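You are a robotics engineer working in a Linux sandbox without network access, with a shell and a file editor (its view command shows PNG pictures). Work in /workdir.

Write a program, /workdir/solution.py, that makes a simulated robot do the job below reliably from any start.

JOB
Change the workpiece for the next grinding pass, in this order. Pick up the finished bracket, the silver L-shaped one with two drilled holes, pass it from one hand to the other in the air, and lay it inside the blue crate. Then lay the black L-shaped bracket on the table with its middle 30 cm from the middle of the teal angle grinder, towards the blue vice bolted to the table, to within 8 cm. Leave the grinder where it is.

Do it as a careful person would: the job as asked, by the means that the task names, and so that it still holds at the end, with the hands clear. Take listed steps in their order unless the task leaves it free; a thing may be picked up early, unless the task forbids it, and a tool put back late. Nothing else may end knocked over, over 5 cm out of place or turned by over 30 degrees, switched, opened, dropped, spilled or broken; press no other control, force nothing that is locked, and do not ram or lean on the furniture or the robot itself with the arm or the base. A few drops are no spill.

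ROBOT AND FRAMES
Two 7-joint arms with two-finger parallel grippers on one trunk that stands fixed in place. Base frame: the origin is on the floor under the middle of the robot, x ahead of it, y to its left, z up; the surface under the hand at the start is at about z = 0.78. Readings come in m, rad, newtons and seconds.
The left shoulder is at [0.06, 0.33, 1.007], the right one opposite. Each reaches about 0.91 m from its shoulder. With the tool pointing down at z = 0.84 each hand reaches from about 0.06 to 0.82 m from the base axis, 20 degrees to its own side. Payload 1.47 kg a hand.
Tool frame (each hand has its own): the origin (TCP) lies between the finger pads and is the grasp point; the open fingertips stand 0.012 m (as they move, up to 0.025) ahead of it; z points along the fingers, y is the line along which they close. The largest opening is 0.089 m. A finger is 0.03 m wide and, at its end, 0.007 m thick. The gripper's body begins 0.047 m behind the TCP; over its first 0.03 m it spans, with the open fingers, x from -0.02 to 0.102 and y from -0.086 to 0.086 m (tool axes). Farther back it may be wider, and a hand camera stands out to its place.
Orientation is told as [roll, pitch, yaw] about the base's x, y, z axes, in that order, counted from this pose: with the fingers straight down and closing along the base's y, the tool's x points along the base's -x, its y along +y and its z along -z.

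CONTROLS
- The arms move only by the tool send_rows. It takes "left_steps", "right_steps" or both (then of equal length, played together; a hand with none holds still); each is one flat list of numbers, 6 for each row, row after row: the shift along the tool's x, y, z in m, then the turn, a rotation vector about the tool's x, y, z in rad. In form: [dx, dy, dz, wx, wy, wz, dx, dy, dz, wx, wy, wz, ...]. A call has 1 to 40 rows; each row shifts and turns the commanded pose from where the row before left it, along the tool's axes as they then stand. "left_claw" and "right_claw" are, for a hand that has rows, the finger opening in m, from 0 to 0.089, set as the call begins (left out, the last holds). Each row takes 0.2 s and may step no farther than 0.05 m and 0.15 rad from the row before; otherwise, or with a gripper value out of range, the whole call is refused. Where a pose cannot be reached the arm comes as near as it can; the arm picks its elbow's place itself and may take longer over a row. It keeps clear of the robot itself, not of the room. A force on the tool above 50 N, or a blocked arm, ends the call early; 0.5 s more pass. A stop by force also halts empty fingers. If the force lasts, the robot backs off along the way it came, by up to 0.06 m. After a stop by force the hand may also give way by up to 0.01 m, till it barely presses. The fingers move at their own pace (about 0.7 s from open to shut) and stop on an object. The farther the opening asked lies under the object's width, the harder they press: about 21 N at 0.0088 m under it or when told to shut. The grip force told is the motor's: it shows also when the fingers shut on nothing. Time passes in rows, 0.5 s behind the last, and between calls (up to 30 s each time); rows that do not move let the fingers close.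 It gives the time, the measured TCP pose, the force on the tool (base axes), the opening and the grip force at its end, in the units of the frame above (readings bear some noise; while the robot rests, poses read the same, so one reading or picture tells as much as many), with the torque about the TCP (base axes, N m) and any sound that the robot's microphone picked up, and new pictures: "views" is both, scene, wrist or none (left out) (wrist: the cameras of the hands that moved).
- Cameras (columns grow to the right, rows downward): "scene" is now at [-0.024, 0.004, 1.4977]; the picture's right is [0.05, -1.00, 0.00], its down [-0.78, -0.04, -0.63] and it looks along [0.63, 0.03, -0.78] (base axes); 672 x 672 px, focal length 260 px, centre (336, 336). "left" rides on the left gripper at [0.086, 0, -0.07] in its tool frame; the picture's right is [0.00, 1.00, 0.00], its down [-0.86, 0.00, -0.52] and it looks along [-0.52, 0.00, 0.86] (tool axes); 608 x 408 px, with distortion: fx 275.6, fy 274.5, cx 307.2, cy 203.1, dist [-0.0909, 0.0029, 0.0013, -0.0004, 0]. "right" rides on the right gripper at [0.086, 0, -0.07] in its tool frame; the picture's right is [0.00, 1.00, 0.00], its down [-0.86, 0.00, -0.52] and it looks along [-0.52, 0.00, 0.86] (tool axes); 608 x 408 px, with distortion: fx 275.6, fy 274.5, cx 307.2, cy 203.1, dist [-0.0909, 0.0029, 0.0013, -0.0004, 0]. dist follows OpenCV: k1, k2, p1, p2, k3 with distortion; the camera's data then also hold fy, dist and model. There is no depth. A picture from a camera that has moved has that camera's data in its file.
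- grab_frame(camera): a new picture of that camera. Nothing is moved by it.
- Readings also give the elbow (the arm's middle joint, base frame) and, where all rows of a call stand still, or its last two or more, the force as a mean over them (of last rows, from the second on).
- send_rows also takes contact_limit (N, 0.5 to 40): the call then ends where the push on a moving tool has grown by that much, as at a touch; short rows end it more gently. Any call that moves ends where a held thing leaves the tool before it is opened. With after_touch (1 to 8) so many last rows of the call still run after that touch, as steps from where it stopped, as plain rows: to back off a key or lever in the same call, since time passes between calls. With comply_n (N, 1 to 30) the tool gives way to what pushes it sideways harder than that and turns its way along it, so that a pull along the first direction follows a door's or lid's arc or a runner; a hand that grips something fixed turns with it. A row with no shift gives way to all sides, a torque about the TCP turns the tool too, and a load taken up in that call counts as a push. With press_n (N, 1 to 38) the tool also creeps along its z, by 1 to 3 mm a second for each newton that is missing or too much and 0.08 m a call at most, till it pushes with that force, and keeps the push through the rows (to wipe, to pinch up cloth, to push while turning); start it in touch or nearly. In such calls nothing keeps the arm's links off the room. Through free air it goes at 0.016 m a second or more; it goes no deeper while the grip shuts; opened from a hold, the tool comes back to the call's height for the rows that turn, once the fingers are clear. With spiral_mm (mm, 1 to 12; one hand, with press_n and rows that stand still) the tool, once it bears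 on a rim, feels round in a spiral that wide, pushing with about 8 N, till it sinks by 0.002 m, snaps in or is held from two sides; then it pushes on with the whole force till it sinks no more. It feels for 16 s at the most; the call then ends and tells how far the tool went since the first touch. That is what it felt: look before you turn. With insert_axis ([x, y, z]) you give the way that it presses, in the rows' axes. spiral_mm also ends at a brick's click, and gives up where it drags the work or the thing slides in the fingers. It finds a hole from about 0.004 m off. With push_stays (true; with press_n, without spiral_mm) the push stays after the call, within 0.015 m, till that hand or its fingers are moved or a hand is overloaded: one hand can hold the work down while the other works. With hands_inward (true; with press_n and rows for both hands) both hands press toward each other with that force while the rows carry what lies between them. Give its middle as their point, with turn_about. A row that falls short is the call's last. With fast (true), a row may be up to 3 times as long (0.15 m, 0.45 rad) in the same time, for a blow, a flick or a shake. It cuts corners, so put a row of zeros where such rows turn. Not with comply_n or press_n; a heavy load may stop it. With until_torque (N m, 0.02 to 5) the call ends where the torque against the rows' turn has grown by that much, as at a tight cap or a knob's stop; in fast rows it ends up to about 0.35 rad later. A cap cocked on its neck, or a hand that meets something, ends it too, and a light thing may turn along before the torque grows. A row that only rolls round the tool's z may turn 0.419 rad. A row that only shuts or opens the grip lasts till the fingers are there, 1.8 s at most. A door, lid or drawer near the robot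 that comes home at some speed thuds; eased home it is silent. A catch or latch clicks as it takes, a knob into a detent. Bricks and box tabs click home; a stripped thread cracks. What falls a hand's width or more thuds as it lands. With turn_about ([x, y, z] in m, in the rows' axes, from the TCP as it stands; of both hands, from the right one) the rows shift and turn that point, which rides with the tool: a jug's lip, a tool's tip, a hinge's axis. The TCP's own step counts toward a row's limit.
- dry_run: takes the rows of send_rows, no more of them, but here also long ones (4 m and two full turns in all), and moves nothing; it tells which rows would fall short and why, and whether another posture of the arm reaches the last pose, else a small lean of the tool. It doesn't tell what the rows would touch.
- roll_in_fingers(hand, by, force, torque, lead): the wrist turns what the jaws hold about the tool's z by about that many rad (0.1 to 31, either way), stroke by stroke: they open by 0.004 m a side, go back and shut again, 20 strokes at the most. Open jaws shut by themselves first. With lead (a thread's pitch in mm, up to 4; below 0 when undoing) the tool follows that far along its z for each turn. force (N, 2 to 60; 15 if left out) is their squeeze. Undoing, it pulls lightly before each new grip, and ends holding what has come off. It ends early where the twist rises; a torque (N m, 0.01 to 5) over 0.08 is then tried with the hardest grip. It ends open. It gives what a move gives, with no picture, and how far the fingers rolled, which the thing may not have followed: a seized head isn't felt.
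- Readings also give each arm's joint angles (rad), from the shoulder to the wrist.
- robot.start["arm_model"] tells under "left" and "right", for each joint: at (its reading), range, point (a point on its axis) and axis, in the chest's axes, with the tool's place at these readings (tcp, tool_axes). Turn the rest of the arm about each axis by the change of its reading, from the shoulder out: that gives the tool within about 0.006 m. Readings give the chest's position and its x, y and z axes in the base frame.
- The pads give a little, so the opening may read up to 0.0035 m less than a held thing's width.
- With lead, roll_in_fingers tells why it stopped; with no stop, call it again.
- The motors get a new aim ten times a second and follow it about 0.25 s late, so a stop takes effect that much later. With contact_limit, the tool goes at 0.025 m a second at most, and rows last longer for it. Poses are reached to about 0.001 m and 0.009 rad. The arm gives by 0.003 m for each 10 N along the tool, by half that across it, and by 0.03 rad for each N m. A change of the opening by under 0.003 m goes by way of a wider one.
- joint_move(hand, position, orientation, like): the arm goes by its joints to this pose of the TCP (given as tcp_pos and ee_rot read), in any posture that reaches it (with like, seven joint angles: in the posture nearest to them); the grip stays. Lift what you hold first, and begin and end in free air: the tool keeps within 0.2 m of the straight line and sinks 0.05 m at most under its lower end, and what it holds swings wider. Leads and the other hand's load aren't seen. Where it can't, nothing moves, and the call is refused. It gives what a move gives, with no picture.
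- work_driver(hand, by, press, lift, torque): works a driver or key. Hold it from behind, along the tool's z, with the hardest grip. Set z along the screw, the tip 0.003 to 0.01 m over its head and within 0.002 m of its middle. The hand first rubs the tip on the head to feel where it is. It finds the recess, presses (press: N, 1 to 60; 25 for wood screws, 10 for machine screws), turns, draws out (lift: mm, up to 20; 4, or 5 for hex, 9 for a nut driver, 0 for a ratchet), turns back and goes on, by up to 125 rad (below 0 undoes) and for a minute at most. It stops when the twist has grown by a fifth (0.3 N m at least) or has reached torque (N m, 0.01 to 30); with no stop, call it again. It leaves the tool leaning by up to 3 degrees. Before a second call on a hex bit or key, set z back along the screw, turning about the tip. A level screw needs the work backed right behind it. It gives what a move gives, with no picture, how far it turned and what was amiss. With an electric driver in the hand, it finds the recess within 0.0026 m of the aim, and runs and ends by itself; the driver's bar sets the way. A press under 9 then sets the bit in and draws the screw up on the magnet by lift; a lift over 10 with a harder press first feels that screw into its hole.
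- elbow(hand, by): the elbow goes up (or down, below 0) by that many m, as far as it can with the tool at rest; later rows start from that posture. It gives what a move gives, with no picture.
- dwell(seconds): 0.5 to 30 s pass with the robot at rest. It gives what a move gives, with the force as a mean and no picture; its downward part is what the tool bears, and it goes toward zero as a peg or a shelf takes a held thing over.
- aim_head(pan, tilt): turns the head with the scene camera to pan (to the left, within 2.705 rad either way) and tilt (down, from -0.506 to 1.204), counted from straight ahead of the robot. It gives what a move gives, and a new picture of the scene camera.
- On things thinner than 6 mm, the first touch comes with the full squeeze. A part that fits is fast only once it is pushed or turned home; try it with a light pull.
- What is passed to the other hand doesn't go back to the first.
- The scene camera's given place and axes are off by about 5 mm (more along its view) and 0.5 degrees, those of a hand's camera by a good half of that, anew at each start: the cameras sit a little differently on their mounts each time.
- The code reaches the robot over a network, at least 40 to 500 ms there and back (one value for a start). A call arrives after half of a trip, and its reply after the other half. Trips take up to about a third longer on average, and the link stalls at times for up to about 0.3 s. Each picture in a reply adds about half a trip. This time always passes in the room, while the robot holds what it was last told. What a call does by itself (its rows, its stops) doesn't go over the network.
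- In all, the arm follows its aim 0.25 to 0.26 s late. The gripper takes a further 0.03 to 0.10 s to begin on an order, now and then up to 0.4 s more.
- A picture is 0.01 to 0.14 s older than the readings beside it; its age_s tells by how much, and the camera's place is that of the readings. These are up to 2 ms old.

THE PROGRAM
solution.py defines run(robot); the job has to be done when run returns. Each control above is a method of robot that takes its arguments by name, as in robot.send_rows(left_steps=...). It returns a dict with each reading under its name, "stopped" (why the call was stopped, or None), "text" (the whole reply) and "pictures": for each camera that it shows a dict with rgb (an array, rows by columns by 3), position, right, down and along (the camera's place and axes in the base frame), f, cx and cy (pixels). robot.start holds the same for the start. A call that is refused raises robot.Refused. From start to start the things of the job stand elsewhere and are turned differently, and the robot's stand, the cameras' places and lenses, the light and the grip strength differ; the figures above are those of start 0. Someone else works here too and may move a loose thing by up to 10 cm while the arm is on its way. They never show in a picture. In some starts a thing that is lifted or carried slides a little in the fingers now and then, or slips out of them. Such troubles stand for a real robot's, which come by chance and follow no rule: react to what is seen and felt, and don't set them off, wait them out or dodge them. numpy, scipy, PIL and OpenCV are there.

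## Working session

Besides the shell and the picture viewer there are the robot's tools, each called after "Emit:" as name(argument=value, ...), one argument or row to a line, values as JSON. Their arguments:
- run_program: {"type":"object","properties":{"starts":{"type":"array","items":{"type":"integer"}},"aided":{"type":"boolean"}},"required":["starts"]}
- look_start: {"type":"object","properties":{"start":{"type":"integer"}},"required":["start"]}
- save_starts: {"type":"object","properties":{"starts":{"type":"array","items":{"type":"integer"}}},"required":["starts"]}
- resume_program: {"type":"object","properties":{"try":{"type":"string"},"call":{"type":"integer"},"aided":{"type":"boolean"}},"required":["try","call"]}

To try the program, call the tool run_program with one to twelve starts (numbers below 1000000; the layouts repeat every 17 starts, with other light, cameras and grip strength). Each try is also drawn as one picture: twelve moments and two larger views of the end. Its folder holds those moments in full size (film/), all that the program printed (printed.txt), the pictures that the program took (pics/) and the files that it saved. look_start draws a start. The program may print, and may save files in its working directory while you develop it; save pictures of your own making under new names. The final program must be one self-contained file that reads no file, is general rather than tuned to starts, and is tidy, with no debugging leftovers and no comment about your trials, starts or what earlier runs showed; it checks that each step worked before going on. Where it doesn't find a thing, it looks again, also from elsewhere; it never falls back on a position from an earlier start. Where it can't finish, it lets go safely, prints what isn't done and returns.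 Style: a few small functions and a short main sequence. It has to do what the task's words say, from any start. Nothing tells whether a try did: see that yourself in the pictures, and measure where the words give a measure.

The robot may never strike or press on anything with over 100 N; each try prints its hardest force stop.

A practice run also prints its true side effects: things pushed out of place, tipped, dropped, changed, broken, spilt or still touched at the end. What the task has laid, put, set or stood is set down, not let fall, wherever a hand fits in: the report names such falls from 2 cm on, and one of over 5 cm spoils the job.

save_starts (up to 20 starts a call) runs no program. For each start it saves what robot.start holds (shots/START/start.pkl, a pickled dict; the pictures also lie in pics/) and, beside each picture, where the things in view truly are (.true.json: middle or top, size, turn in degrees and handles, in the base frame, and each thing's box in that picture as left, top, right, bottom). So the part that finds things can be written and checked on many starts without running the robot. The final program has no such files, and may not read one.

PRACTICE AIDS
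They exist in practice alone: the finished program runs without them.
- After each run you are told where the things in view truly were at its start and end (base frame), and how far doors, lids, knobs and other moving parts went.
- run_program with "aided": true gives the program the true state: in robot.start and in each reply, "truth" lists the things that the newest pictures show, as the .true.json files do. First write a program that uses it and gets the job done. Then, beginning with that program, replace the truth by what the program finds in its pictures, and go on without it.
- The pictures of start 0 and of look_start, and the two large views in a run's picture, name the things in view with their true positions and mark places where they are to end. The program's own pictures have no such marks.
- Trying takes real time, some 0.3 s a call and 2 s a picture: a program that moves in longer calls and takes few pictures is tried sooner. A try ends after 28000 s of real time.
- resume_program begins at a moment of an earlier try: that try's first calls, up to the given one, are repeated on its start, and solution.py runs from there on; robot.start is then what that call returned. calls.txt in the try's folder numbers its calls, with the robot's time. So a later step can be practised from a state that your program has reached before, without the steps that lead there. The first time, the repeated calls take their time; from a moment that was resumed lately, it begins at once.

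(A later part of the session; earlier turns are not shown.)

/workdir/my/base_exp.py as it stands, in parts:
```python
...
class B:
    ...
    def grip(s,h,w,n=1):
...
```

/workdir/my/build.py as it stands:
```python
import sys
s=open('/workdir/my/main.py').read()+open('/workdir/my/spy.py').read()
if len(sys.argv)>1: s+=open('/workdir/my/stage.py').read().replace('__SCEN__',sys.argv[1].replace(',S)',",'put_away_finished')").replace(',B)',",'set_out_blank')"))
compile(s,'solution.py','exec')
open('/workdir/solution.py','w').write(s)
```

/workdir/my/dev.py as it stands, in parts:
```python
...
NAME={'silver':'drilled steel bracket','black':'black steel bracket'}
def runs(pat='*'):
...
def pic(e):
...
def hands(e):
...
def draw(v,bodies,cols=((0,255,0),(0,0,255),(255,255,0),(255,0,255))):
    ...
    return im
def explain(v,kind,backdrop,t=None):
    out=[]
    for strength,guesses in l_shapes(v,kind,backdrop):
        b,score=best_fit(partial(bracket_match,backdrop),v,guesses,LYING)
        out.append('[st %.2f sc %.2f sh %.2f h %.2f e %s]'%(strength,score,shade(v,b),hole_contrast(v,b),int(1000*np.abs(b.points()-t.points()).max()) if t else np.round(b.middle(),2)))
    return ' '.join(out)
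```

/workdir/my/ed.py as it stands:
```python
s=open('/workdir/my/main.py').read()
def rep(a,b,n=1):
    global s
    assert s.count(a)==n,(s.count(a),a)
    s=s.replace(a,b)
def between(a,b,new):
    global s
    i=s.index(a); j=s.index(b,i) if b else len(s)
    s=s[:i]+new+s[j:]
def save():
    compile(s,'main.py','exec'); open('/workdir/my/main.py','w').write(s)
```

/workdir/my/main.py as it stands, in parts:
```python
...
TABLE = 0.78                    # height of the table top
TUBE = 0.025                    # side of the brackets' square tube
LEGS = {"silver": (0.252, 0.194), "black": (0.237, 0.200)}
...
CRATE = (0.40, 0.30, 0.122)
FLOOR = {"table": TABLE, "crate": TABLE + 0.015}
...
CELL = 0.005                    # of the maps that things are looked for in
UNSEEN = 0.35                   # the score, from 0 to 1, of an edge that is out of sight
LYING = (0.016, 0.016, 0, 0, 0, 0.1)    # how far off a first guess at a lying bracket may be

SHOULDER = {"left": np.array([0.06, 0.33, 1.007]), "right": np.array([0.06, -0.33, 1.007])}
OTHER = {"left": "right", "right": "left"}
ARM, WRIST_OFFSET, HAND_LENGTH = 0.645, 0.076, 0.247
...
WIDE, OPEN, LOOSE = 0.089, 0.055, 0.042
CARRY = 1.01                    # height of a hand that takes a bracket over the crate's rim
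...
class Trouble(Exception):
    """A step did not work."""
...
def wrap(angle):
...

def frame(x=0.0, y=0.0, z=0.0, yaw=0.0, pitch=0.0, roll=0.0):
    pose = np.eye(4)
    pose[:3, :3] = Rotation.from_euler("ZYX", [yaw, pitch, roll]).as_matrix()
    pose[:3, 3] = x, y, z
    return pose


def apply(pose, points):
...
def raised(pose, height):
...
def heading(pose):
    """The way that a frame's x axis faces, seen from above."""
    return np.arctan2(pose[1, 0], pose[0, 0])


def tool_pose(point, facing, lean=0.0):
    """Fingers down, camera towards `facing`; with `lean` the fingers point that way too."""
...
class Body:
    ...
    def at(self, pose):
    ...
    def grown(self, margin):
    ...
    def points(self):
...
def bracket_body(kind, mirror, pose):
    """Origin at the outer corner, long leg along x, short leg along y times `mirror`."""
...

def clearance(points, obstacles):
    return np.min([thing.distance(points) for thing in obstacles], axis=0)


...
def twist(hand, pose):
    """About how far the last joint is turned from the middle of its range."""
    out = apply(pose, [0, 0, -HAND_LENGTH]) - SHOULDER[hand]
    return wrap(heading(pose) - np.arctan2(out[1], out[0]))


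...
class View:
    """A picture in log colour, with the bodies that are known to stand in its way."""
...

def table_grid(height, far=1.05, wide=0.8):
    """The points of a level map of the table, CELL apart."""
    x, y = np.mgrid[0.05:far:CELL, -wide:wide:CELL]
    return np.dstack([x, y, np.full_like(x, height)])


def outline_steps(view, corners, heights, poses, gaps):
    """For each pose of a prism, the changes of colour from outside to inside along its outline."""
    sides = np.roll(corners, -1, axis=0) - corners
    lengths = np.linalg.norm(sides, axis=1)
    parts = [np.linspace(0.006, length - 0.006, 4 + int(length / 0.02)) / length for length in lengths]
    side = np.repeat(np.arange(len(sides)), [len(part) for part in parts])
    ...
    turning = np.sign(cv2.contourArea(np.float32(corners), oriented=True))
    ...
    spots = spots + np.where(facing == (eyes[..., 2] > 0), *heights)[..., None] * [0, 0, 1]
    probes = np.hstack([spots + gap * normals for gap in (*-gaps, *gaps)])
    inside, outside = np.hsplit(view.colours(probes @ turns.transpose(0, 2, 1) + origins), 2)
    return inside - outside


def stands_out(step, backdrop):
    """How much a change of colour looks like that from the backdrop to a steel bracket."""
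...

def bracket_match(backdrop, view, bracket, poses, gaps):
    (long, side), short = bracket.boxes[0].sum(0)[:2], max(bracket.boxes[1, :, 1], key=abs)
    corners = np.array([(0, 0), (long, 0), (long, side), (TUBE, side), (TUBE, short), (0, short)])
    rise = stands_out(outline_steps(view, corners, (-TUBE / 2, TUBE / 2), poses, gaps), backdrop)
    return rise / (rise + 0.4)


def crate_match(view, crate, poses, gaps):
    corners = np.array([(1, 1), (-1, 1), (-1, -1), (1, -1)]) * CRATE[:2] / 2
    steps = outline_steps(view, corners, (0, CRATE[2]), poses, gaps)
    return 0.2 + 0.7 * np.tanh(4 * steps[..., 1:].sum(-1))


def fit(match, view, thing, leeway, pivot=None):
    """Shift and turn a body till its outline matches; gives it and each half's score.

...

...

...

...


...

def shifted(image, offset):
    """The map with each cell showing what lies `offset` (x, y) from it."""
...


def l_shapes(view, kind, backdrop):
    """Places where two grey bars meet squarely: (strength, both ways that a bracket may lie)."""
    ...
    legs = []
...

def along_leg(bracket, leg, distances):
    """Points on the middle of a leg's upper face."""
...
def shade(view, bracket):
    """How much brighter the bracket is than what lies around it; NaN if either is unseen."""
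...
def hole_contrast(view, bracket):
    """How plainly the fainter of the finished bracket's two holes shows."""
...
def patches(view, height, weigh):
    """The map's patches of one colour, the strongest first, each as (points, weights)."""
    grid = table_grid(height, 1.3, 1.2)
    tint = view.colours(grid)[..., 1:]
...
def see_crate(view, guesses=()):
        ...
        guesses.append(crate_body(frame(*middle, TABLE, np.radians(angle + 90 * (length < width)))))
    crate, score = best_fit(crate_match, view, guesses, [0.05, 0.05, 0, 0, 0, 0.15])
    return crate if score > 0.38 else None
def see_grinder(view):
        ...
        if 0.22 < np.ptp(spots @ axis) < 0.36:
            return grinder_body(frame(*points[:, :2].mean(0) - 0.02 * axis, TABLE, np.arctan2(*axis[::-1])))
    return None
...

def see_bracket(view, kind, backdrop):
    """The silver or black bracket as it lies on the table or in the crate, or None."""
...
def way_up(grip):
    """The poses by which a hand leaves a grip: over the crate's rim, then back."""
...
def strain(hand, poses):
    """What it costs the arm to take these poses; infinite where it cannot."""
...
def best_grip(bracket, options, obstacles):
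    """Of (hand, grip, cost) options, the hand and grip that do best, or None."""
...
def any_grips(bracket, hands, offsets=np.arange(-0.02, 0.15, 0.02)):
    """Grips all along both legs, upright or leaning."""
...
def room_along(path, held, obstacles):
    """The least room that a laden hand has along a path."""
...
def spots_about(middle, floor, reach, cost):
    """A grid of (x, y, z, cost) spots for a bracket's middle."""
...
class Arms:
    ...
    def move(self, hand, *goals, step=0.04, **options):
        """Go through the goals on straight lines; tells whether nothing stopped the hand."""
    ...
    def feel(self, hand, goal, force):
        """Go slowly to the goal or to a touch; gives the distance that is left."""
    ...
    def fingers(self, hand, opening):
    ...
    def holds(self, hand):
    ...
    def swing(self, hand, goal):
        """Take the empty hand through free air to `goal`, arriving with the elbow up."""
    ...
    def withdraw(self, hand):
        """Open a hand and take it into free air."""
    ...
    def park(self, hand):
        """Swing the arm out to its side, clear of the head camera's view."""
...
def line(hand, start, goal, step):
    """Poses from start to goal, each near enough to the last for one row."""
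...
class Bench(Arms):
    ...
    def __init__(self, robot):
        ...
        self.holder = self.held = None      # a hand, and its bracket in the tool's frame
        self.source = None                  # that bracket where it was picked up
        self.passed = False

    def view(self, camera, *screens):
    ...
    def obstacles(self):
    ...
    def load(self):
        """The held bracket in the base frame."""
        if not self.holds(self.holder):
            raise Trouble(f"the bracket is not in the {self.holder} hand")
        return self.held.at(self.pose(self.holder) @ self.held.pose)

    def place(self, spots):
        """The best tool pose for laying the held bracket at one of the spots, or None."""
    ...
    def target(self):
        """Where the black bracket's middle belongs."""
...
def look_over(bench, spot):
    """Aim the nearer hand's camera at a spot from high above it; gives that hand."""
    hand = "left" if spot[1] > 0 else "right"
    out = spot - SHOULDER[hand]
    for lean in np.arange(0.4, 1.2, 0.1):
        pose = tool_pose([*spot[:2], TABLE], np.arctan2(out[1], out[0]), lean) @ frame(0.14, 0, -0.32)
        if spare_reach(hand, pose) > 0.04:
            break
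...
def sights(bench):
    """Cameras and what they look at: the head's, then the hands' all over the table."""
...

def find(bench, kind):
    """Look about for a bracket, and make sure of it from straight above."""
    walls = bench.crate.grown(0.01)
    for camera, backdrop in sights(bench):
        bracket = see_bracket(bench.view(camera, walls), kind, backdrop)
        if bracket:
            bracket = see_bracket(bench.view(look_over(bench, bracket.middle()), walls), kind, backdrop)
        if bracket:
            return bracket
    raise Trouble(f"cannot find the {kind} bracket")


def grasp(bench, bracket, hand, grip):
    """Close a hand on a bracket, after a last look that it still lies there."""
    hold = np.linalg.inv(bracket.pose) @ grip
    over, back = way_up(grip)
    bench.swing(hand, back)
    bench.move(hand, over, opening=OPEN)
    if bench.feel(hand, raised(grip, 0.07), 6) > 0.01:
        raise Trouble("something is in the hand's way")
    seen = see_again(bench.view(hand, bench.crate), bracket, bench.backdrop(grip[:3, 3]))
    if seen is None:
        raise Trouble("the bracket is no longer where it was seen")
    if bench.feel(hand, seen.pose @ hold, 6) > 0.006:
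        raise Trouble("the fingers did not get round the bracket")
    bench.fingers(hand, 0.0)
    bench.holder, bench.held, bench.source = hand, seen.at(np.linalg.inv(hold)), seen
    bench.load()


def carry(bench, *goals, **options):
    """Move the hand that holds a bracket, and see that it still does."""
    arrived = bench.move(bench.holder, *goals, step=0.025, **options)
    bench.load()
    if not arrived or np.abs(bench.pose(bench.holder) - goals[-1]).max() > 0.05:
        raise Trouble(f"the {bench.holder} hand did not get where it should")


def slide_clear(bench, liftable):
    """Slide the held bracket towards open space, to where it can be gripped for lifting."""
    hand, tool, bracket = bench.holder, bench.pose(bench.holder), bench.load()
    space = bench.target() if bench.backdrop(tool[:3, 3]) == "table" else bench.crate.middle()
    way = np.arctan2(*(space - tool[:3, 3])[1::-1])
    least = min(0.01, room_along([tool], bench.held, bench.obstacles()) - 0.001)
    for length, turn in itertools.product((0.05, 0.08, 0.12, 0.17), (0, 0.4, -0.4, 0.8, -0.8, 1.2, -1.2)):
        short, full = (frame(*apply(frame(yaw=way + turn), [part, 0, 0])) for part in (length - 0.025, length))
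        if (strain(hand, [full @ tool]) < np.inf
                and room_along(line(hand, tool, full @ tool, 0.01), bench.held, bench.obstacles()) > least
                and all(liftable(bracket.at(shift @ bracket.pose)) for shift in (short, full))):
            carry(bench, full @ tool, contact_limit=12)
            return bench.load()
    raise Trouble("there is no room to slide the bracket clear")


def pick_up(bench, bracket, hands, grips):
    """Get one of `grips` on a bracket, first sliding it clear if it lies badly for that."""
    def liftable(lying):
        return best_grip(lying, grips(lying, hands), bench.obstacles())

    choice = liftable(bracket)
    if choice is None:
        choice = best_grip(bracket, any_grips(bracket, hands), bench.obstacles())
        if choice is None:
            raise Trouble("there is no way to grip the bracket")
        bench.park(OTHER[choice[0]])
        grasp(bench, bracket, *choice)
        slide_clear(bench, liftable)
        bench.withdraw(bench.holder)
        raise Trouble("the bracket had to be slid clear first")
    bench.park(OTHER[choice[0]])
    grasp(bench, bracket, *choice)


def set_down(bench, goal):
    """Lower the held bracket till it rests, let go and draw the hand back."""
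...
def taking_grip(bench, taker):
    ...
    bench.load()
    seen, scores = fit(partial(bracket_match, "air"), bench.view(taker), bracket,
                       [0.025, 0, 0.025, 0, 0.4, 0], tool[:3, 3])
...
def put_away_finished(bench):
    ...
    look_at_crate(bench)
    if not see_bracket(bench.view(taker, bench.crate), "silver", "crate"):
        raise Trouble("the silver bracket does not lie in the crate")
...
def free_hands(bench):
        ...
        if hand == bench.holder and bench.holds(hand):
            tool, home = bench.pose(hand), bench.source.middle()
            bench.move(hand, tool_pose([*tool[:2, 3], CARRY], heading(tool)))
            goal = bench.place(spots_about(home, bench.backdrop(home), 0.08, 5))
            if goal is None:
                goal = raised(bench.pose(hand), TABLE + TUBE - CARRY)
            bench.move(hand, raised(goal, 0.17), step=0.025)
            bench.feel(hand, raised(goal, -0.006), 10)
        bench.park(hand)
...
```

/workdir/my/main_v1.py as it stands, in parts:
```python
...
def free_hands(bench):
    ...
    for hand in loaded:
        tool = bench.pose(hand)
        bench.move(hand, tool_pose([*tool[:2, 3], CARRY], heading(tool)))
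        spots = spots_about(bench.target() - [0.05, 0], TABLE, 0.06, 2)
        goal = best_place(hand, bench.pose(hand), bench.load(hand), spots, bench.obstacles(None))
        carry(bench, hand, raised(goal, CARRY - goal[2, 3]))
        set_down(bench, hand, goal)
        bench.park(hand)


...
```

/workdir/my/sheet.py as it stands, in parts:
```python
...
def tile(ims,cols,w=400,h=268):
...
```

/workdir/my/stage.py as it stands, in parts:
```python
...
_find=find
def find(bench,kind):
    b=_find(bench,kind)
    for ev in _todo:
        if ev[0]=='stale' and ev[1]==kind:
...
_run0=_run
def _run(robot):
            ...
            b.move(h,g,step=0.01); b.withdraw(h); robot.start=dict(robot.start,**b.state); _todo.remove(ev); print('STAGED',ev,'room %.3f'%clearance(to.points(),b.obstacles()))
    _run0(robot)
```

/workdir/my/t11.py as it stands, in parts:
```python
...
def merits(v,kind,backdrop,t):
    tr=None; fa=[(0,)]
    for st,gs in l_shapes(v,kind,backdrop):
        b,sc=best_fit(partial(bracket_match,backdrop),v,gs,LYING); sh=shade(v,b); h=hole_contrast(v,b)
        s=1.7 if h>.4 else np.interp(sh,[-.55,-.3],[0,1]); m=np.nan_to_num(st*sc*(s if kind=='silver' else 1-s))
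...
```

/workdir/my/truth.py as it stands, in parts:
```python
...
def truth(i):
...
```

```bash
cd /workdir/my; cp main.py main_v2.py; python - <<'E'
exec(open('ed.py').read())
between('def table_grid','def outline_steps','''def map_grid(plane, size):
    """The points of a map that lies in a frame's xy plane, CELL apart."""
    x, y = np.mgrid[-size[0] / 2:size[0] / 2:CELL, -size[1] / 2:size[1] / 2:CELL]
    return apply(plane, np.dstack([x, y, np.zeros_like(x)]))


''')
rep('def outline_steps(view, corners, heights, poses, gaps):','def outline_steps(view, corners, heights, poses):')
rep('''    probes = np.hstack([spots + gap * normals for gap in (*-gaps, *gaps)])
    inside, outside = np.hsplit(view.colours(probes @ turns.transpose(0, 2, 1) + origins), 2)
    return inside - outside
''','''    gaps = np.linalg.norm(eyes - spots, axis=-1).mean() / view.camera["f"] + np.array([0.001, 0.004])
    probes = np.hstack([spots + gap * normals for gap in (*-gaps, *gaps)])
    colours = np.stack(np.hsplit(view.colours(probes @ turns.transpose(0, 2, 1) + origins), 4), axis=2)
    return colours[:, :, :2] - colours[:, :, 2:]
''')
rep('def bracket_match(backdrop, view, bracket, poses, gaps):','def bracket_match(backdrop, view, bracket, poses):')
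rep('(-TUBE / 2, TUBE / 2), poses, gaps)','(-TUBE / 2, TUBE / 2), poses)')
rep('def crate_match(view, crate, poses, gaps):','def crate_match(view, crate, poses):')
rep('(0, CRATE[2]), poses, gaps)','(0, CRATE[2]), poses)')
between('def fit(','def shifted','''def fit(match, views, thing, leeway, pivot=None):
    """Shift and turn a body till its outline matches; gives it and the score of each half.

    `leeway` is how far off it may be along and about its own axes."""
    middle = apply(np.linalg.inv(thing.pose), thing.middle() if pivot is None else pivot)
    axes = np.diag(leeway)[np.nonzero(leeway)]

    def poses(amounts):
        moves = amounts.T @ axes
        result = np.tile(np.eye(4), (len(moves), 1, 1))
        result[:, :3, :3] = Rotation.from_rotvec(moves[:, 3:]).as_matrix()
        result[:, :3, 3] = moves[:, :3] + middle - result[:, :3, :3] @ middle
        return thing.pose @ result

    def scores(amounts):
        return np.dstack([match(view, thing, poses(amounts)) for view in views])

    best = optimize.differential_evolution(
        lambda amounts: -np.nan_to_num(scores(amounts), nan=UNSEEN).mean((1, 2)),
        [(-1, 1)] * len(axes), x0=np.zeros(len(axes)), popsize=20, maxiter=3 * len(axes) ** 2,
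        recombination=0.9, tol=0.004, seed=0, polish=False, vectorized=True, updating="deferred"
    ).x[:, None]
    halves = np.array_split(scores(best).ravel(), 2)
    return thing.at(poses(best)[0]), np.array([np.nanmean([*half, *[UNSEEN] * 5]) for half in halves])


def best_fit(match, views, guesses, leeway):
    """The best fit that starts from one of the guesses, and its mean score."""
    fits = [fit(match, views, guess, leeway) for guess in guesses]
    return max([(thing, scores.mean()) for thing, scores in fits],
               key=lambda found: found[1], default=(None, 0))


''')
between('def l_shapes','def along_leg','''def bars(image, angle, backdrop):
    """How much each cell of a map looks like a grey bar that runs at an angle, from 0 to 1."""
    grey = np.clip((0.26 - np.abs(image[..., 1:] - 0.03).max(-1)) / 0.1, 0, 1)
    rise = np.fmin(*[stands_out(image - shifted(image, gap * unit(angle + np.pi / 2)), backdrop)
                     for gap in (0.03, -0.03)])
    return np.nan_to_num(grey * np.clip(rise / 0.8, 0, 1), nan=UNSEEN)


def l_shapes(views, kind, backdrop, plane, size):
    """Where two bars meet squarely in a plane: (strength, both ways that a bracket may lie there)."""
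    images = [view.colours(map_grid(plane, size)) for view in views]
    angles = np.radians(np.arange(0, 360, 5))
    legs = []
    for angle in angles:
        bar = np.min([bars(image, angle, backdrop) for image in images], axis=0)
        legs.append([sum(shifted(bar, part * (length - TUBE) * unit(angle))
                         for part in np.linspace(0.1, 1, 10)) / 10 for length in LEGS[kind]])
    legs = np.array(legs)
    scores = np.concatenate([legs[:, 0] * np.roll(legs[:, 1], -mirror * len(angles) // 4, axis=0)
                             for mirror in (1, -1)])
    best = scores.max(0)
    for i, j in np.argwhere((best == ndimage.maximum_filter(best, 11)) & (best > 0.3)):
        flipped, turn = divmod(scores[:, i, j].argmax(), len(angles))
        corner = plane @ frame(i * CELL - size[0] / 2, j * CELL - size[1] / 2,
                               yaw=angles[turn] - flipped * np.pi / 2) @ frame(-TUBE / 2, -TUBE / 2)
        yield best[i, j], [bracket_body(kind, 1, corner),
                           bracket_body(kind, -1, corner @ frame(yaw=np.pi / 2))]


''')
rep('''def frame(x=0.0''','''def unit(angle):
    """The level unit vector at an angle."""
    return np.array([np.cos(angle), np.sin(angle), 0])


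def bearing(vector):
    return np.arctan2(vector[1], vector[0])


def frame(x=0.0''')
rep("return np.arctan2(pose[1, 0], pose[0, 0])","return bearing(pose[:3, 0])")
rep('''    out = apply(pose, [0, 0, -HAND_LENGTH]) - SHOULDER[hand]
    return wrap(heading(pose) - np.arctan2(out[1], out[0]))
''','''    return wrap(heading(pose) - bearing(apply(pose, [0, 0, -HAND_LENGTH]) - SHOULDER[hand]))
''')
rep("np.arctan2(*axis[::-1])","bearing(axis)")
rep("grid = table_grid(height, 1.3, 1.2)","grid = map_grid(frame(0.675, 0, height), (1.25, 2.4))")
rep("best_fit(crate_match, view, guesses","best_fit(crate_match, [view], guesses")
between('def see_bracket','# -----','''def likeliest(views, kind, backdrop, shapes, leeway):
    """Of the strongest L shapes, the one that looks most like this bracket, or None."""
    best, most = None, 0.28
    for strength, guesses in sorted(shapes, key=lambda shape: -shape[0])[:5]:
        bracket, score = best_fit(partial(bracket_match, backdrop), views, guesses, leeway)
        silver = np.interp(shade(views[0], bracket), [-0.55, -0.3], [0, 1])
        if hole_contrast(views[0], bracket) > 0.18:
            silver = 1.7
        merit = strength * score * (silver if kind == "silver" else 1 - silver)
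        if score > 0.46 and merit > most:
            best, most = bracket, merit
    return best


def see_lying(view, kind, backdrop):
    """The bracket if it lies flat on the table or in the crate, else None."""
    plane = frame(0.55, 0, FLOOR[backdrop] + TUBE / 2)
    return likeliest([view], kind, backdrop, l_shapes([view], kind, backdrop, plane, (1.0, 1.6)), LYING)


def see_leaning(views, kind, spot):
    """The bracket if it leans on something near a spot, else None."""
    slopes = [(p, r) for p, r in itertools.product(np.linspace(-0.75, 0.75, 6), repeat=2) if np.hypot(p, r) < 0.9]
    planes = [frame(*spot[:2], TABLE + height, 0, *slope)
              for height in np.arange(-0.02, 0.2, 0.04) for slope in slopes]
    shapes = [shape for plane in planes for shape in l_shapes(views, kind, "any", plane, (0.6, 0.6))]
    return likeliest(views, kind, "any", shapes, LEANING)


def see_again(view, bracket, backdrop):
    """The bracket if both its legs lie about where they are expected, else None."""
    seen, scores = fit(partial(bracket_match, backdrop), [view], bracket, LYING)
    return seen if scores.min() > 0.34 and scores.mean() > 0.42 else None


''')
rep('''first guess at a lying bracket may be
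''','''first guess at a lying bracket may be
LEANING = (0.025, 0.025, 0.035, 0.3, 0.3, 0.12)     # and at a leaning one
''')
rep('fit(partial(bracket_match, "air"), bench.view(taker), bracket','fit(partial(bracket_match, "any"), [bench.view(taker)], bracket')
rep('''        self.source = None                  # that bracket where it was picked up
''','''        self.last_held = None               # where that bracket's middle last was
''')
rep('''        if not self.holds(self.holder):
            raise Trouble(f"the bracket is not in the {self.holder} hand")
        return self.held.at(self.pose(self.holder) @ self.held.pose)
''','''        bracket = self.held.at(self.pose(self.holder) @ self.held.pose)
        self.last_held = bracket.middle()
        if not self.holds(self.holder):
            raise Trouble(f"the bracket is not in the {self.holder} hand")
        return bracket
''')
rep('''    out = spot - SHOULDER[hand]
    for lean in np.arange(0.4, 1.2, 0.1):
        pose = tool_pose([*spot[:2], TABLE], np.arctan2(out[1], out[0]), lean) @ frame(0.14, 0, -0.32)
''','''    for lean in np.arange(0.4, 1.2, 0.1):
        pose = tool_pose([*spot[:2], TABLE], bearing(spot - SHOULDER[hand]), lean) @ frame(0.14, 0, -0.32)
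''')
between('def find(','def carry','''def find(bench, kind):
    """Look about for a bracket, and make sure of it from straight above."""
    walls = bench.crate.grown(0.01)
    for camera, backdrop in sights(bench):
        bracket = see_lying(bench.view(camera, walls), kind, backdrop)
        if bracket:
            bracket = see_lying(bench.view(look_over(bench, bracket.middle()), walls), kind, backdrop)
        if bracket and clearance(bracket.points(), bench.obstacles()) > -0.005:
            return bracket
    if bench.last_held is not None:
        hand = look_over(bench, bench.last_held)
        views = [bench.view(hand)]
        bench.move(hand, bench.pose(hand) @ frame(-0.03, 0.08, -0.08))
        bracket = see_leaning(views + [bench.view(hand)], kind, bench.last_held)
        if bracket:
            return bracket
    raise Trouble(f"cannot find the {kind} bracket")


def grasp(bench, bracket, hand, grip):
    """Close a hand on a bracket, after a last look that it still lies there."""
    hold = np.linalg.inv(bracket.pose) @ grip
    over, back = way_up(grip)
    bench.park(OTHER[hand])
    bench.swing(hand, back)
    bench.move(hand, over, opening=OPEN)
    if bench.feel(hand, bracket.pose @ raised(hold, 0.07), 6) > 0.012:
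        raise Trouble("something is in the hand's way")
    backdrop = bench.backdrop(grip[:3, 3]) if lies_flat(bracket) else "any"
    seen = see_again(bench.view(hand, bench.crate), bracket, backdrop)
    if seen is None:
        raise Trouble("the bracket is no longer where it was seen")
    if bench.feel(hand, seen.pose @ hold, 6) > 0.006:
        raise Trouble("the fingers did not get round the bracket")
    bench.fingers(hand, 0.0)
    bench.holder, bench.held = hand, seen.at(np.linalg.inv(hold))
    bench.load()


''')
rep('''def clearance(''','''def lies_flat(bracket):
    return bracket.pose[2, 2] > 0.995


def clearance(''')
between('def slide_clear','def set_down','''def slide_clear(bench, liftable):
    """Slide the held bracket towards open space, to where it can be gripped for lifting."""
    hand, tool, bracket = bench.holder, bench.pose(bench.holder), bench.load()
    space = bench.target() if bench.backdrop(tool[:3, 3]) == "table" else bench.crate.middle()
    least = min(0.01, room_along([tool], bench.held, bench.obstacles()) - 0.001)
    for length, turn in itertools.product((0.05, 0.08, 0.12, 0.17), (0, 0.4, -0.4, 0.8, -0.8, 1.2, -1.2)):
        way = unit(bearing(space - tool[:3, 3]) + turn)
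        short, full = frame(*(length - 0.025) * way), frame(*length * way)
        if (strain(hand, [full @ tool]) < np.inf
                and room_along(line(hand, tool, full @ tool, 0.01), bench.held, bench.obstacles()) > least
                and all(liftable(bracket.at(shift @ bracket.pose)) for shift in (short, full))):
            carry(bench, full @ tool, contact_limit=12)
            break
    bench.withdraw(hand)


def pick_up(bench, bracket, hands, grips):
    """Get one of `grips` on a bracket; one that lies badly for that is first moved clear."""
    def liftable(lying):
        return lies_flat(lying) and best_grip(lying, grips(lying, hands), bench.obstacles())

    wanted = liftable(bracket)
    choice = wanted or best_grip(bracket, any_grips(bracket, hands), bench.obstacles())
    if not choice:
        raise Trouble("there is no way to grip the bracket")
    grasp(bench, bracket, *choice)
    if not wanted:
        if lies_flat(bracket):
            slide_clear(bench, liftable)
        else:
            carry(bench, *way_up(bench.pose(bench.holder)))
        raise Trouble("the bracket had to be moved clear first")


''')
rep('if not see_bracket(bench.view(taker, bench.crate), "silver", "crate"):','if not see_lying(bench.view(taker, bench.crate), "silver", "crate"):')
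rep('''            tool, home = bench.pose(hand), bench.source.middle()
            bench.move(hand, tool_pose([*tool[:2, 3], CARRY], heading(tool)))
            goal = bench.place(spots_about(home, bench.backdrop(home), 0.08, 5))
            if goal is None:
                goal = raised(bench.pose(hand), TABLE + TUBE - CARRY)
            bench.move(hand, raised(goal, 0.17), step=0.025)
''','''            tool = bench.pose(hand)
            height = max(tool[2, 3], CARRY)
            bench.move(hand, tool_pose([*tool[:2, 3], height], heading(tool)), step=0.025)
            goal = bench.place(spots_about(bench.target() - [0.07, 0, 0], "table", 0.08, 5))
            if goal is None:
                goal = raised(bench.pose(hand), TABLE + TUBE - height)
            bench.move(hand, raised(goal, height - goal[2, 3]), step=0.025)
''')
save()
s=open('dev.py').read()
s=s[:s.index('def explain')]+'''def shapes(v,kind,backdrop): return sorted(l_shapes([v],kind,backdrop,frame(0.55,0,FLOOR[backdrop]+TUBE/2),(1.0,1.6)),key=lambda s:-s[0])[:5]
def explain(v,kind,backdrop,t=None):
    out=[]
    for strength,guesses in shapes(v,kind,backdrop):
        b,score=best_fit(partial(bracket_match,backdrop),[v],guesses,LYING)
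        out.append('[st %.2f sc %.2f sh %.2f h %.2f e %s]'%(strength,score,shade(v,b),hole_contrast(v,b),int(1000*np.abs(b.points()-t.points()).max()) if t else np.round(b.middle(),2)))
    return ' '.join(out)
'''
open('dev.py','w').write(s)
s=open('t11.py').read().replace('l_shapes(v,kind,backdrop)','shapes(v,kind,backdrop)').replace('backdrop),v,gs','backdrop),[v],gs').replace('h>.4','h>.18'); open('t11.py','w').write(s)
s=open('stage.py').read()
s=s.replace('''def find(bench,kind):
    b=_find(bench,kind)
''','''class Enough(Exception): pass
def find(bench,kind):
    if ['record'] in _todo and len(_todo)==1:
        for camera,backdrop in sights(bench): bench.view(camera)
        hand=look_over(bench,bench.last_held); bench.view(hand)
        bench.move(hand,bench.pose(hand)@frame(-0.03,0.08,-0.08)); bench.view(hand)
        bench.robot.log[-1]['spot']=bench.last_held
        t=bench.robot.truth[{'silver':'drilled steel bracket','black':'black steel bracket'}[kind]]
        bench.view(look_over(bench,np.array(t['centre'])))
        print('RECORDED',np.round(bench.last_held,2),t['tilt'],t['foot_top_z']); raise Enough
    b=_find(bench,kind)
''').replace("    _run0(robot)\n","    try: _run0(robot)\n    except Enough: pass\n")
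open('stage.py','w').write(s)
E
python build.py "{60:[('drop','present',0.7,S),('record',)],
61:[('drop','present',0.8,S),('record',)],
62:[('drop','present',0.99,S),('record',)],
63:[('drop','hand_over',0.4,S),('record',)],
64:[('drop','hand_over',0.99,S),('record',)],
65:[('drop','lay_in_crate',0.3,S),('record',)],
66:[('drop','lay_in_crate',0.65,S),('record',)],
71:[('drop','lay_in_crate',0.55,S),('record',)]}"
```

```text
(no output)
```

Emit:
run_program(
  starts=[60,61,62,63,64,65,66,71],
  aided=true,
)

```text
start 60: the program ran to its end; ended at 103 s after 42 calls; force stops 0; side effects: bracket was dropped, not set down; drilled steel bracket was let fall 18 cm into its place; picture: runs/012_start60/film.png
truly, at the start (base frame, m): drilled steel bracket middle [0.335, 0.0, 0.793], turned -83.0 degrees; finished parts crate middle [0.401, 0.38, 0.842], turned -90.0 degrees; black steel bracket middle [0.77, 0.086, 0.793], turned -81.0 degrees; work table top [0.6, -0.05, 0.78], turned -90.0 degrees; spindle lock button middle [0.425, -0.245, 0.87], slid to -0.0 (shut 0.0, open 0.004); grinder switch middle [0.338, -0.216, 0.832], slid to -0.0 (shut 0.0, open 0.01); angle grinder middle [0.323, -0.252, 0.824], turned 9.0 degrees; coarse grinding disc middle [0.443, -0.233, 0.797], turned 9.0 degrees
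truly, at the end (base frame, m): drilled steel bracket middle [0.445, -0.013, 0.793], turned -88.0 degrees; finished parts crate middle [0.401, 0.38, 0.842], turned -90.0 degrees; black steel bracket middle [0.77, 0.086, 0.793], turned -81.0 degrees; work table top [0.6, -0.05, 0.78], turned -90.0 degrees; spindle lock button middle [0.427, -0.245, 0.87], slid to -0.0 (shut 0.0, open 0.004); grinder switch middle [0.341, -0.215, 0.832], slid to -0.0 (shut 0.0, open 0.01); angle grinder middle [0.325, -0.251, 0.824], turned 9.0 degrees; coarse grinding disc middle [0.445, -0.233, 0.797], turned 9.0 degrees; chipping hammer middle [0.324, 0.971, 0.794], turned -82.0 degrees
truly, parts that move: spindle lock button slides from 0 (shut) to 4 (open) mm: -0 at the start, -0 to -0 on the way, -0 at the end; grinder switch slides from 0 (shut) to 10 (open) mm: -0 at the start, -0 to -0 on the way, -0 at the end
STAGED ['drop', 'present', 0.7, 'put_away_finished'] [0.514 0.014 1.026]
Setback: the bracket is not in the right hand.
RECORDED [ 0.45 -0.05  0.97] 1 [0.777, 0.809]

start 61: the program ran to its end; ended at 108 s after 44 calls; force stops 0; side effects: bracket was dropped, not set down; drilled steel bracket was let fall 21 cm into its place; picture: runs/012_start61/film.png
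truly, at the start (base frame, m): drilled steel bracket middle [0.289, -0.001, 0.793], turned 83.0 degrees; finished parts crate middle [0.401, 0.38, 0.842], turned -90.0 degrees; black steel bracket middle [0.761, 0.21, 0.793], turned 115.0 degrees; work table top [0.6, -0.05, 0.78], turned -90.0 degrees; spindle lock button middle [0.426, -0.245, 0.87], slid to -0.0 (shut 0.0, open 0.004); grinder switch middle [0.34, -0.215, 0.832], slid to -0.0 (shut 0.0, open 0.01); angle grinder middle [0.324, -0.251, 0.824], turned 8.0 degrees; coarse grinding disc middle [0.444, -0.234, 0.797], turned 8.0 degrees
truly, at the end (base frame, m): drilled steel bracket middle [0.447, 0.094, 0.87], turned 62.0 degrees; finished parts crate middle [0.401, 0.38, 0.842], turned -90.0 degrees; black steel bracket middle [0.761, 0.21, 0.793], turned 115.0 degrees; work table top [0.6, -0.05, 0.78], turned -90.0 degrees; spindle lock button middle [0.428, -0.244, 0.87], slid to -0.0 (shut 0.0, open 0.004); grinder switch middle [0.341, -0.214, 0.832], slid to -0.0 (shut 0.0, open 0.01)
truly, parts that move: spindle lock button slides from 0 (shut) to 4 (open) mm: -0 at the start, -0 to -0 on the way, -0 at the end; grinder switch slides from 0 (shut) to 10 (open) mm: -0 at the start, -0 to -0 on the way, -0 at the end
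STAGED ['drop', 'present', 0.8, 'put_away_finished'] [0.385 0.01  1.034]
Setback: the bracket is not in the right hand.
RECORDED [0.45 0.08 1.09] 60 [0.779, 0.962]

start 62: the program ran to its end; ended at 120 s after 47 calls; force stops 0; side effects: none; picture: runs/012_start62/film.png
truly, at the start (base frame, m): drilled steel bracket middle [0.335, 0.05, 0.793], turned -83.0 degrees; finished parts crate middle [0.401, 0.43, 0.842], turned -90.0 degrees; black steel bracket middle [0.777, -0.024, 0.793], turned 96.0 degrees; work table top [0.6, 0.0, 0.78], turned -90.0 degrees; spindle lock button middle [0.426, -0.195, 0.87], slid to -0.0 (shut 0.0, open 0.004); grinder switch middle [0.339, -0.166, 0.832], slid to -0.0 (shut 0.0, open 0.01); angle grinder middle [0.323, -0.202, 0.824], turned 9.0 degrees; coarse grinding disc middle [0.443, -0.183, 0.797], turned 9.0 degrees
truly, at the end (base frame, m): drilled steel bracket middle [0.41, 0.029, 0.793], turned -80.0 degrees; finished parts crate middle [0.401, 0.43, 0.842], turned -90.0 degrees; black steel bracket middle [0.777, -0.024, 0.793], turned 96.0 degrees; work table top [0.6, 0.0, 0.78], turned -90.0 degrees; spindle lock button middle [0.426, -0.195, 0.87], slid to -0.0 (shut 0.0, open 0.004); grinder switch middle [0.34, -0.166, 0.832], slid to -0.0 (shut 0.0, open 0.01); angle grinder middle [0.324, -0.202, 0.824], turned 9.0 degrees; coarse grinding disc middle [0.444, -0.183, 0.797], turned 9.0 degrees
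truly, parts that move: spindle lock button slides from 0 (shut) to 4 (open) mm: -0 at the start, -0 to -0 on the way, -0 at the end; grinder switch slides from 0 (shut) to 10 (open) mm: -0 at the start, -0 to -0 on the way, -0 at the end
STAGED ['drop', 'present', 0.99, 'put_away_finished'] [0.514 0.048 1.048]
Setback: the right hand did not get where it should.
RECORDED [0.45 0.05 0.96] 1 [0.777, 0.809]

start 63: the program ran to its end; ended at 126 s after 56 calls; force stops 0; side effects: bracket was dropped, not set down; drilled steel bracket was let fall 9 cm into its place; picture: runs/012_start63/film.png
truly, at the start (base frame, m): drilled steel bracket middle [0.335, 0.05, 0.793], turned -83.0 degrees; finished parts crate middle [0.401, 0.43, 0.842], turned -90.0 degrees; black steel bracket middle [0.762, 0.058, 0.793], turned 13.0 degrees; work table top [0.6, 0.0, 0.78], turned -90.0 degrees; spindle lock button middle [0.426, -0.195, 0.87], slid to -0.0 (shut 0.0, open 0.004); grinder switch middle [0.339, -0.166, 0.832], slid to -0.0 (shut 0.0, open 0.01); coarse grinding disc middle [0.443, -0.183, 0.797], turned 9.0 degrees; angle grinder middle [0.323, -0.202, 0.824], turned 9.0 degrees; tube offcut middle [0.655, 0.6, 0.792], turned 10.0 degrees; spigot tube middle [0.71, 0.535, 0.79], turned 7.0 degrees
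truly, at the end (base frame, m): drilled steel bracket middle [0.45, -0.055, 0.845], turned 128.0 degrees; finished parts crate middle [0.401, 0.43, 0.842], turned -90.0 degrees; black steel bracket middle [0.762, 0.058, 0.793], turned 13.0 degrees; work table top [0.6, 0.0, 0.78], turned -90.0 degrees; grinder switch middle [0.34, -0.166, 0.832], slid to -0.0 (shut 0.0, open 0.01); angle grinder middle [0.324, -0.202, 0.824], turned 9.0 degrees; coarse grinding disc middle [0.444, -0.184, 0.797], turned 9.0 degrees
truly, parts that move: spindle lock button slides from 0 (shut) to 4 (open) mm: -0 at the start, -0 to -0 on the way, -0 at the end; grinder switch slides from 0 (shut) to 10 (open) mm: -0 at the start, -0 to -0 on the way, -0 at the end
STAGED ['drop', 'hand_over', 0.4, 'put_away_finished'] [0.507 0.09  1.036]
Setback: the bracket is not in the left hand.
RECORDED [0.48 0.14 0.97] 155 [0.777, 0.913]

start 64: the program ran to its end; ended at 125 s after 55 calls; force stops 0; side effects: bracket was dropped, not set down; drilled steel bracket was let fall 21 cm into its place; picture: runs/012_start64/film.png
truly, at the start (base frame, m): drilled steel bracket middle [0.335, 0.05, 0.793], turned -83.0 degrees; finished parts crate middle [0.401, 0.43, 0.842], turned -90.0 degrees; black steel bracket middle [0.781, 0.236, 0.793], turned -177.0 degrees; work table top [0.6, 0.0, 0.78], turned -90.0 degrees; spindle lock button middle [0.426, -0.195, 0.87], slid to -0.0 (shut 0.0, open 0.004); grinder switch middle [0.339, -0.166, 0.832], slid to -0.0 (shut 0.0, open 0.01); angle grinder middle [0.323, -0.202, 0.824], turned 9.0 degrees; coarse grinding disc middle [0.443, -0.183, 0.797], turned 9.0 degrees
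truly, at the end (base frame, m): drilled steel bracket middle [0.444, 0.107, 0.793], turned 91.0 degrees; finished parts crate middle [0.401, 0.43, 0.842], turned -90.0 degrees; black steel bracket middle [0.781, 0.236, 0.793], turned -177.0 degrees; work table top [0.6, 0.0, 0.78], turned -90.0 degrees; spindle lock button middle [0.426, -0.195, 0.87], slid to -0.0 (shut 0.0, open 0.004); grinder switch middle [0.34, -0.166, 0.832], slid to -0.0 (shut 0.0, open 0.01); angle grinder middle [0.324, -0.202, 0.824], turned 9.0 degrees; coarse grinding disc middle [0.444, -0.183, 0.797], turned 9.0 degrees
truly, parts that move: spindle lock button slides from 0 (shut) to 4 (open) mm: -0 at the start, -0 to -0 on the way, -0 at the end; grinder switch slides from 0 (shut) to 10 (open) mm: -0 at the start, -0 to -0 on the way, -0 at the end
STAGED ['drop', 'hand_over', 0.99, 'put_away_finished'] [0.478 0.059 1.012]
Setback: the bracket is not in the left hand.
RECORDED [0.45 0.14 1.  ] 179 [0.777, 0.809]

start 65: the program ran to its end; ended at 141 s after 58 calls; force stops 0; side effects: bracket was dropped, not set down; drilled steel bracket was let fall 19 cm into its place; picture: runs/012_start65/film.png
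truly, at the start (base frame, m): drilled steel bracket middle [0.335, 0.1, 0.793], turned -83.0 degrees; finished parts crate middle [0.401, 0.48, 0.842], turned -90.0 degrees; black steel bracket middle [0.723, 0.034, 0.793], turned 28.0 degrees; work table top [0.6, 0.05, 0.78], turned -90.0 degrees; spindle lock button middle [0.426, -0.145, 0.87], slid to -0.0 (shut 0.0, open 0.004); grinder switch middle [0.339, -0.116, 0.832], slid to -0.0 (shut 0.0, open 0.01); angle grinder middle [0.323, -0.152, 0.824], turned 9.0 degrees; coarse grinding disc middle [0.443, -0.133, 0.797], turned 9.0 degrees
truly, at the end (base frame, m): drilled steel bracket middle [0.505, 0.091, 0.811], turned -60.0 degrees; finished parts crate middle [0.401, 0.48, 0.842], turned -90.0 degrees; black steel bracket middle [0.724, 0.032, 0.793], turned 29.0 degrees; work table top [0.6, 0.05, 0.78], turned -90.0 degrees; spindle lock button middle [0.426, -0.145, 0.87], slid to -0.0 (shut 0.0, open 0.004); grinder switch middle [0.34, -0.116, 0.832], slid to -0.0 (shut 0.0, open 0.01); coarse grinding disc middle [0.444, -0.133, 0.797], turned 9.0 degrees; angle grinder middle [0.324, -0.152, 0.824], turned 9.0 degrees
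truly, parts that move: spindle lock button slides from 0 (shut) to 4 (open) mm: -0 at the start, -0 to -0 on the way, -0 at the end; grinder switch slides from 0 (shut) to 10 (open) mm: -0 at the start, -0 to -0 on the way, -0 at the end
STAGED ['drop', 'lay_in_crate', 0.3, 'put_away_finished'] [0.467 0.199 1.012]
Setback: the bracket is not in the left hand.
RECORDED [0.41 0.27 1.01] 11 [0.778, 0.845]

start 66: the program ran to its end; ended at 144 s after 57 calls; force stops 0; side effects: bracket was dropped, not set down; drilled steel bracket was let fall 14 cm into its place; picture: runs/012_start66/film.png
truly, at the start (base frame, m): drilled steel bracket middle [0.335, 0.0, 0.793], turned -83.0 degrees; finished parts crate middle [0.401, 0.38, 0.842], turned -90.0 degrees; black steel bracket middle [0.677, -0.038, 0.793], turned -45.0 degrees; work table top [0.6, -0.05, 0.78], turned -90.0 degrees; spindle lock button middle [0.427, -0.245, 0.87], slid to -0.0 (shut 0.0, open 0.004); grinder switch middle [0.34, -0.215, 0.832], slid to -0.0 (shut 0.0, open 0.01); angle grinder middle [0.324, -0.251, 0.824], turned 9.0 degrees; coarse grinding disc middle [0.444, -0.233, 0.797], turned 9.0 degrees; tube offcut middle [0.655, 0.55, 0.792], turned 10.0 degrees; spigot tube middle [0.71, 0.485, 0.79], turned 7.0 degrees; tube offcut middle [0.74, 0.57, 0.792], turned -70.0 degrees; tube offcut middle [0.7, 0.635, 0.792], turned -30.0 degrees
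truly, at the end (base frame, m): drilled steel bracket middle [0.372, 0.347, 0.808], turned 108.0 degrees; finished parts crate middle [0.402, 0.379, 0.842], turned -90.0 degrees; black steel bracket middle [0.677, -0.038, 0.793], turned -45.0 degrees; work table top [0.6, -0.05, 0.78], turned -90.0 degrees
truly, parts that move: spindle lock button slides from 0 (shut) to 4 (open) mm: -0 at the start, -0 to -0 on the way, -0 at the end; grinder switch slides from 0 (shut) to 10 (open) mm: -0 at the start, -0 to -0 on the way, -0 at the end
STAGED ['drop', 'lay_in_crate', 0.65, 'put_away_finished'] [0.456 0.241 1.012]
Setback: the bracket is not in the left hand.
RECORDED [0.38 0.28 1.01] 180 [0.792, 0.823]

start 71: the program ran to its end; ended at 141 s after 56 calls; force stops 0; side effects: bracket was dropped, not set down; drilled steel bracket was let fall 15 cm into its place; picture: runs/012_start71/film.png
truly, at the start (base frame, m): drilled steel bracket middle [0.3, 0.039, 0.793], turned 80.0 degrees; finished parts crate middle [0.401, 0.43, 0.842], turned -90.0 degrees; black steel bracket middle [0.729, 0.179, 0.793], turned -10.0 degrees; work table top [0.6, 0.0, 0.78], turned -90.0 degrees; spindle lock button middle [0.426, -0.195, 0.87], slid to -0.0 (shut 0.0, open 0.004); grinder switch middle [0.339, -0.166, 0.832], slid to -0.0 (shut 0.0, open 0.01); angle grinder middle [0.323, -0.202, 0.824], turned 9.0 degrees; coarse grinding disc middle [0.443, -0.183, 0.797], turned 9.0 degrees; tube offcut middle [0.655, 0.6, 0.792], turned 10.0 degrees; spigot tube middle [0.71, 0.535, 0.79], turned 7.0 degrees
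truly, at the end (base frame, m): drilled steel bracket middle [0.458, 0.21, 0.858], turned -70.0 degrees; finished parts crate middle [0.401, 0.43, 0.842], turned -90.0 degrees; black steel bracket middle [0.729, 0.179, 0.793], turned -10.0 degrees; work table top [0.6, 0.0, 0.78], turned -90.0 degrees
truly, parts that move: spindle lock button slides from 0 (shut) to 4 (open) mm: -0 at the start, -0 to -0 on the way, -0 at the end; grinder switch slides from 0 (shut) to 10 (open) mm: -0 at the start, -0 to -0 on the way, -0 at the end
STAGED ['drop', 'lay_in_crate', 0.55, 'put_away_finished'] [0.4   0.281 1.009]
Setback: the bracket is not in the left hand.
RECORDED [0.45 0.21 1.01] 133 [0.776, 0.94]
```

```bash
cd /workdir/my; cat > t12.py <<'E'
exec(open('dev.py').read())
cv2.setNumThreads(1)
ims=[]
for n,L in runs(sys.argv[1]):
    k=[i for i,e in enumerate(L) if 'spot' in e][0]; t=L[k]['truth'][NAME['silver']]
    vs=[View(pic(e),hands(e)) for e in L[k-1:k+1]]
    t0=time.time(); b=see_leaning(vs,'silver',L[k]['spot'])
    print(n,t['tilt'],'%.0fs'%(time.time()-t0),b and (np.round((b.middle()-t['centre'])*1000),round(np.degrees(np.arccos(b.pose[2,2])))),flush=True)
    ims+=[draw(v,[b] if b else []) for v in vs]
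    sc=[e for e in L if e['camera']=='scene'][-1]; ims.append(draw(View(pic(sc)),[b] if b else [])[200:450,130:503])
pickle.dump(ims,open(sys.argv[2],'wb'))
E
(python t12.py '012_start6[13]' a.pk & python t12.py '012_start[67][15]' b.pk | grep -v start61; wait); python -c "
import pickle,cv2
from sheet import tile
cv2.imwrite('v.png',tile(pickle.load(open('a.pk','rb'))+pickle.load(open('b.pk','rb'))[3:],3,440,295))"
```

```text
012_start61 60 147s None
012_start63 155 137s None
012_start65 11 133s (array([-0.,  1., -1.]), 9)
012_start71 133 134s None
```

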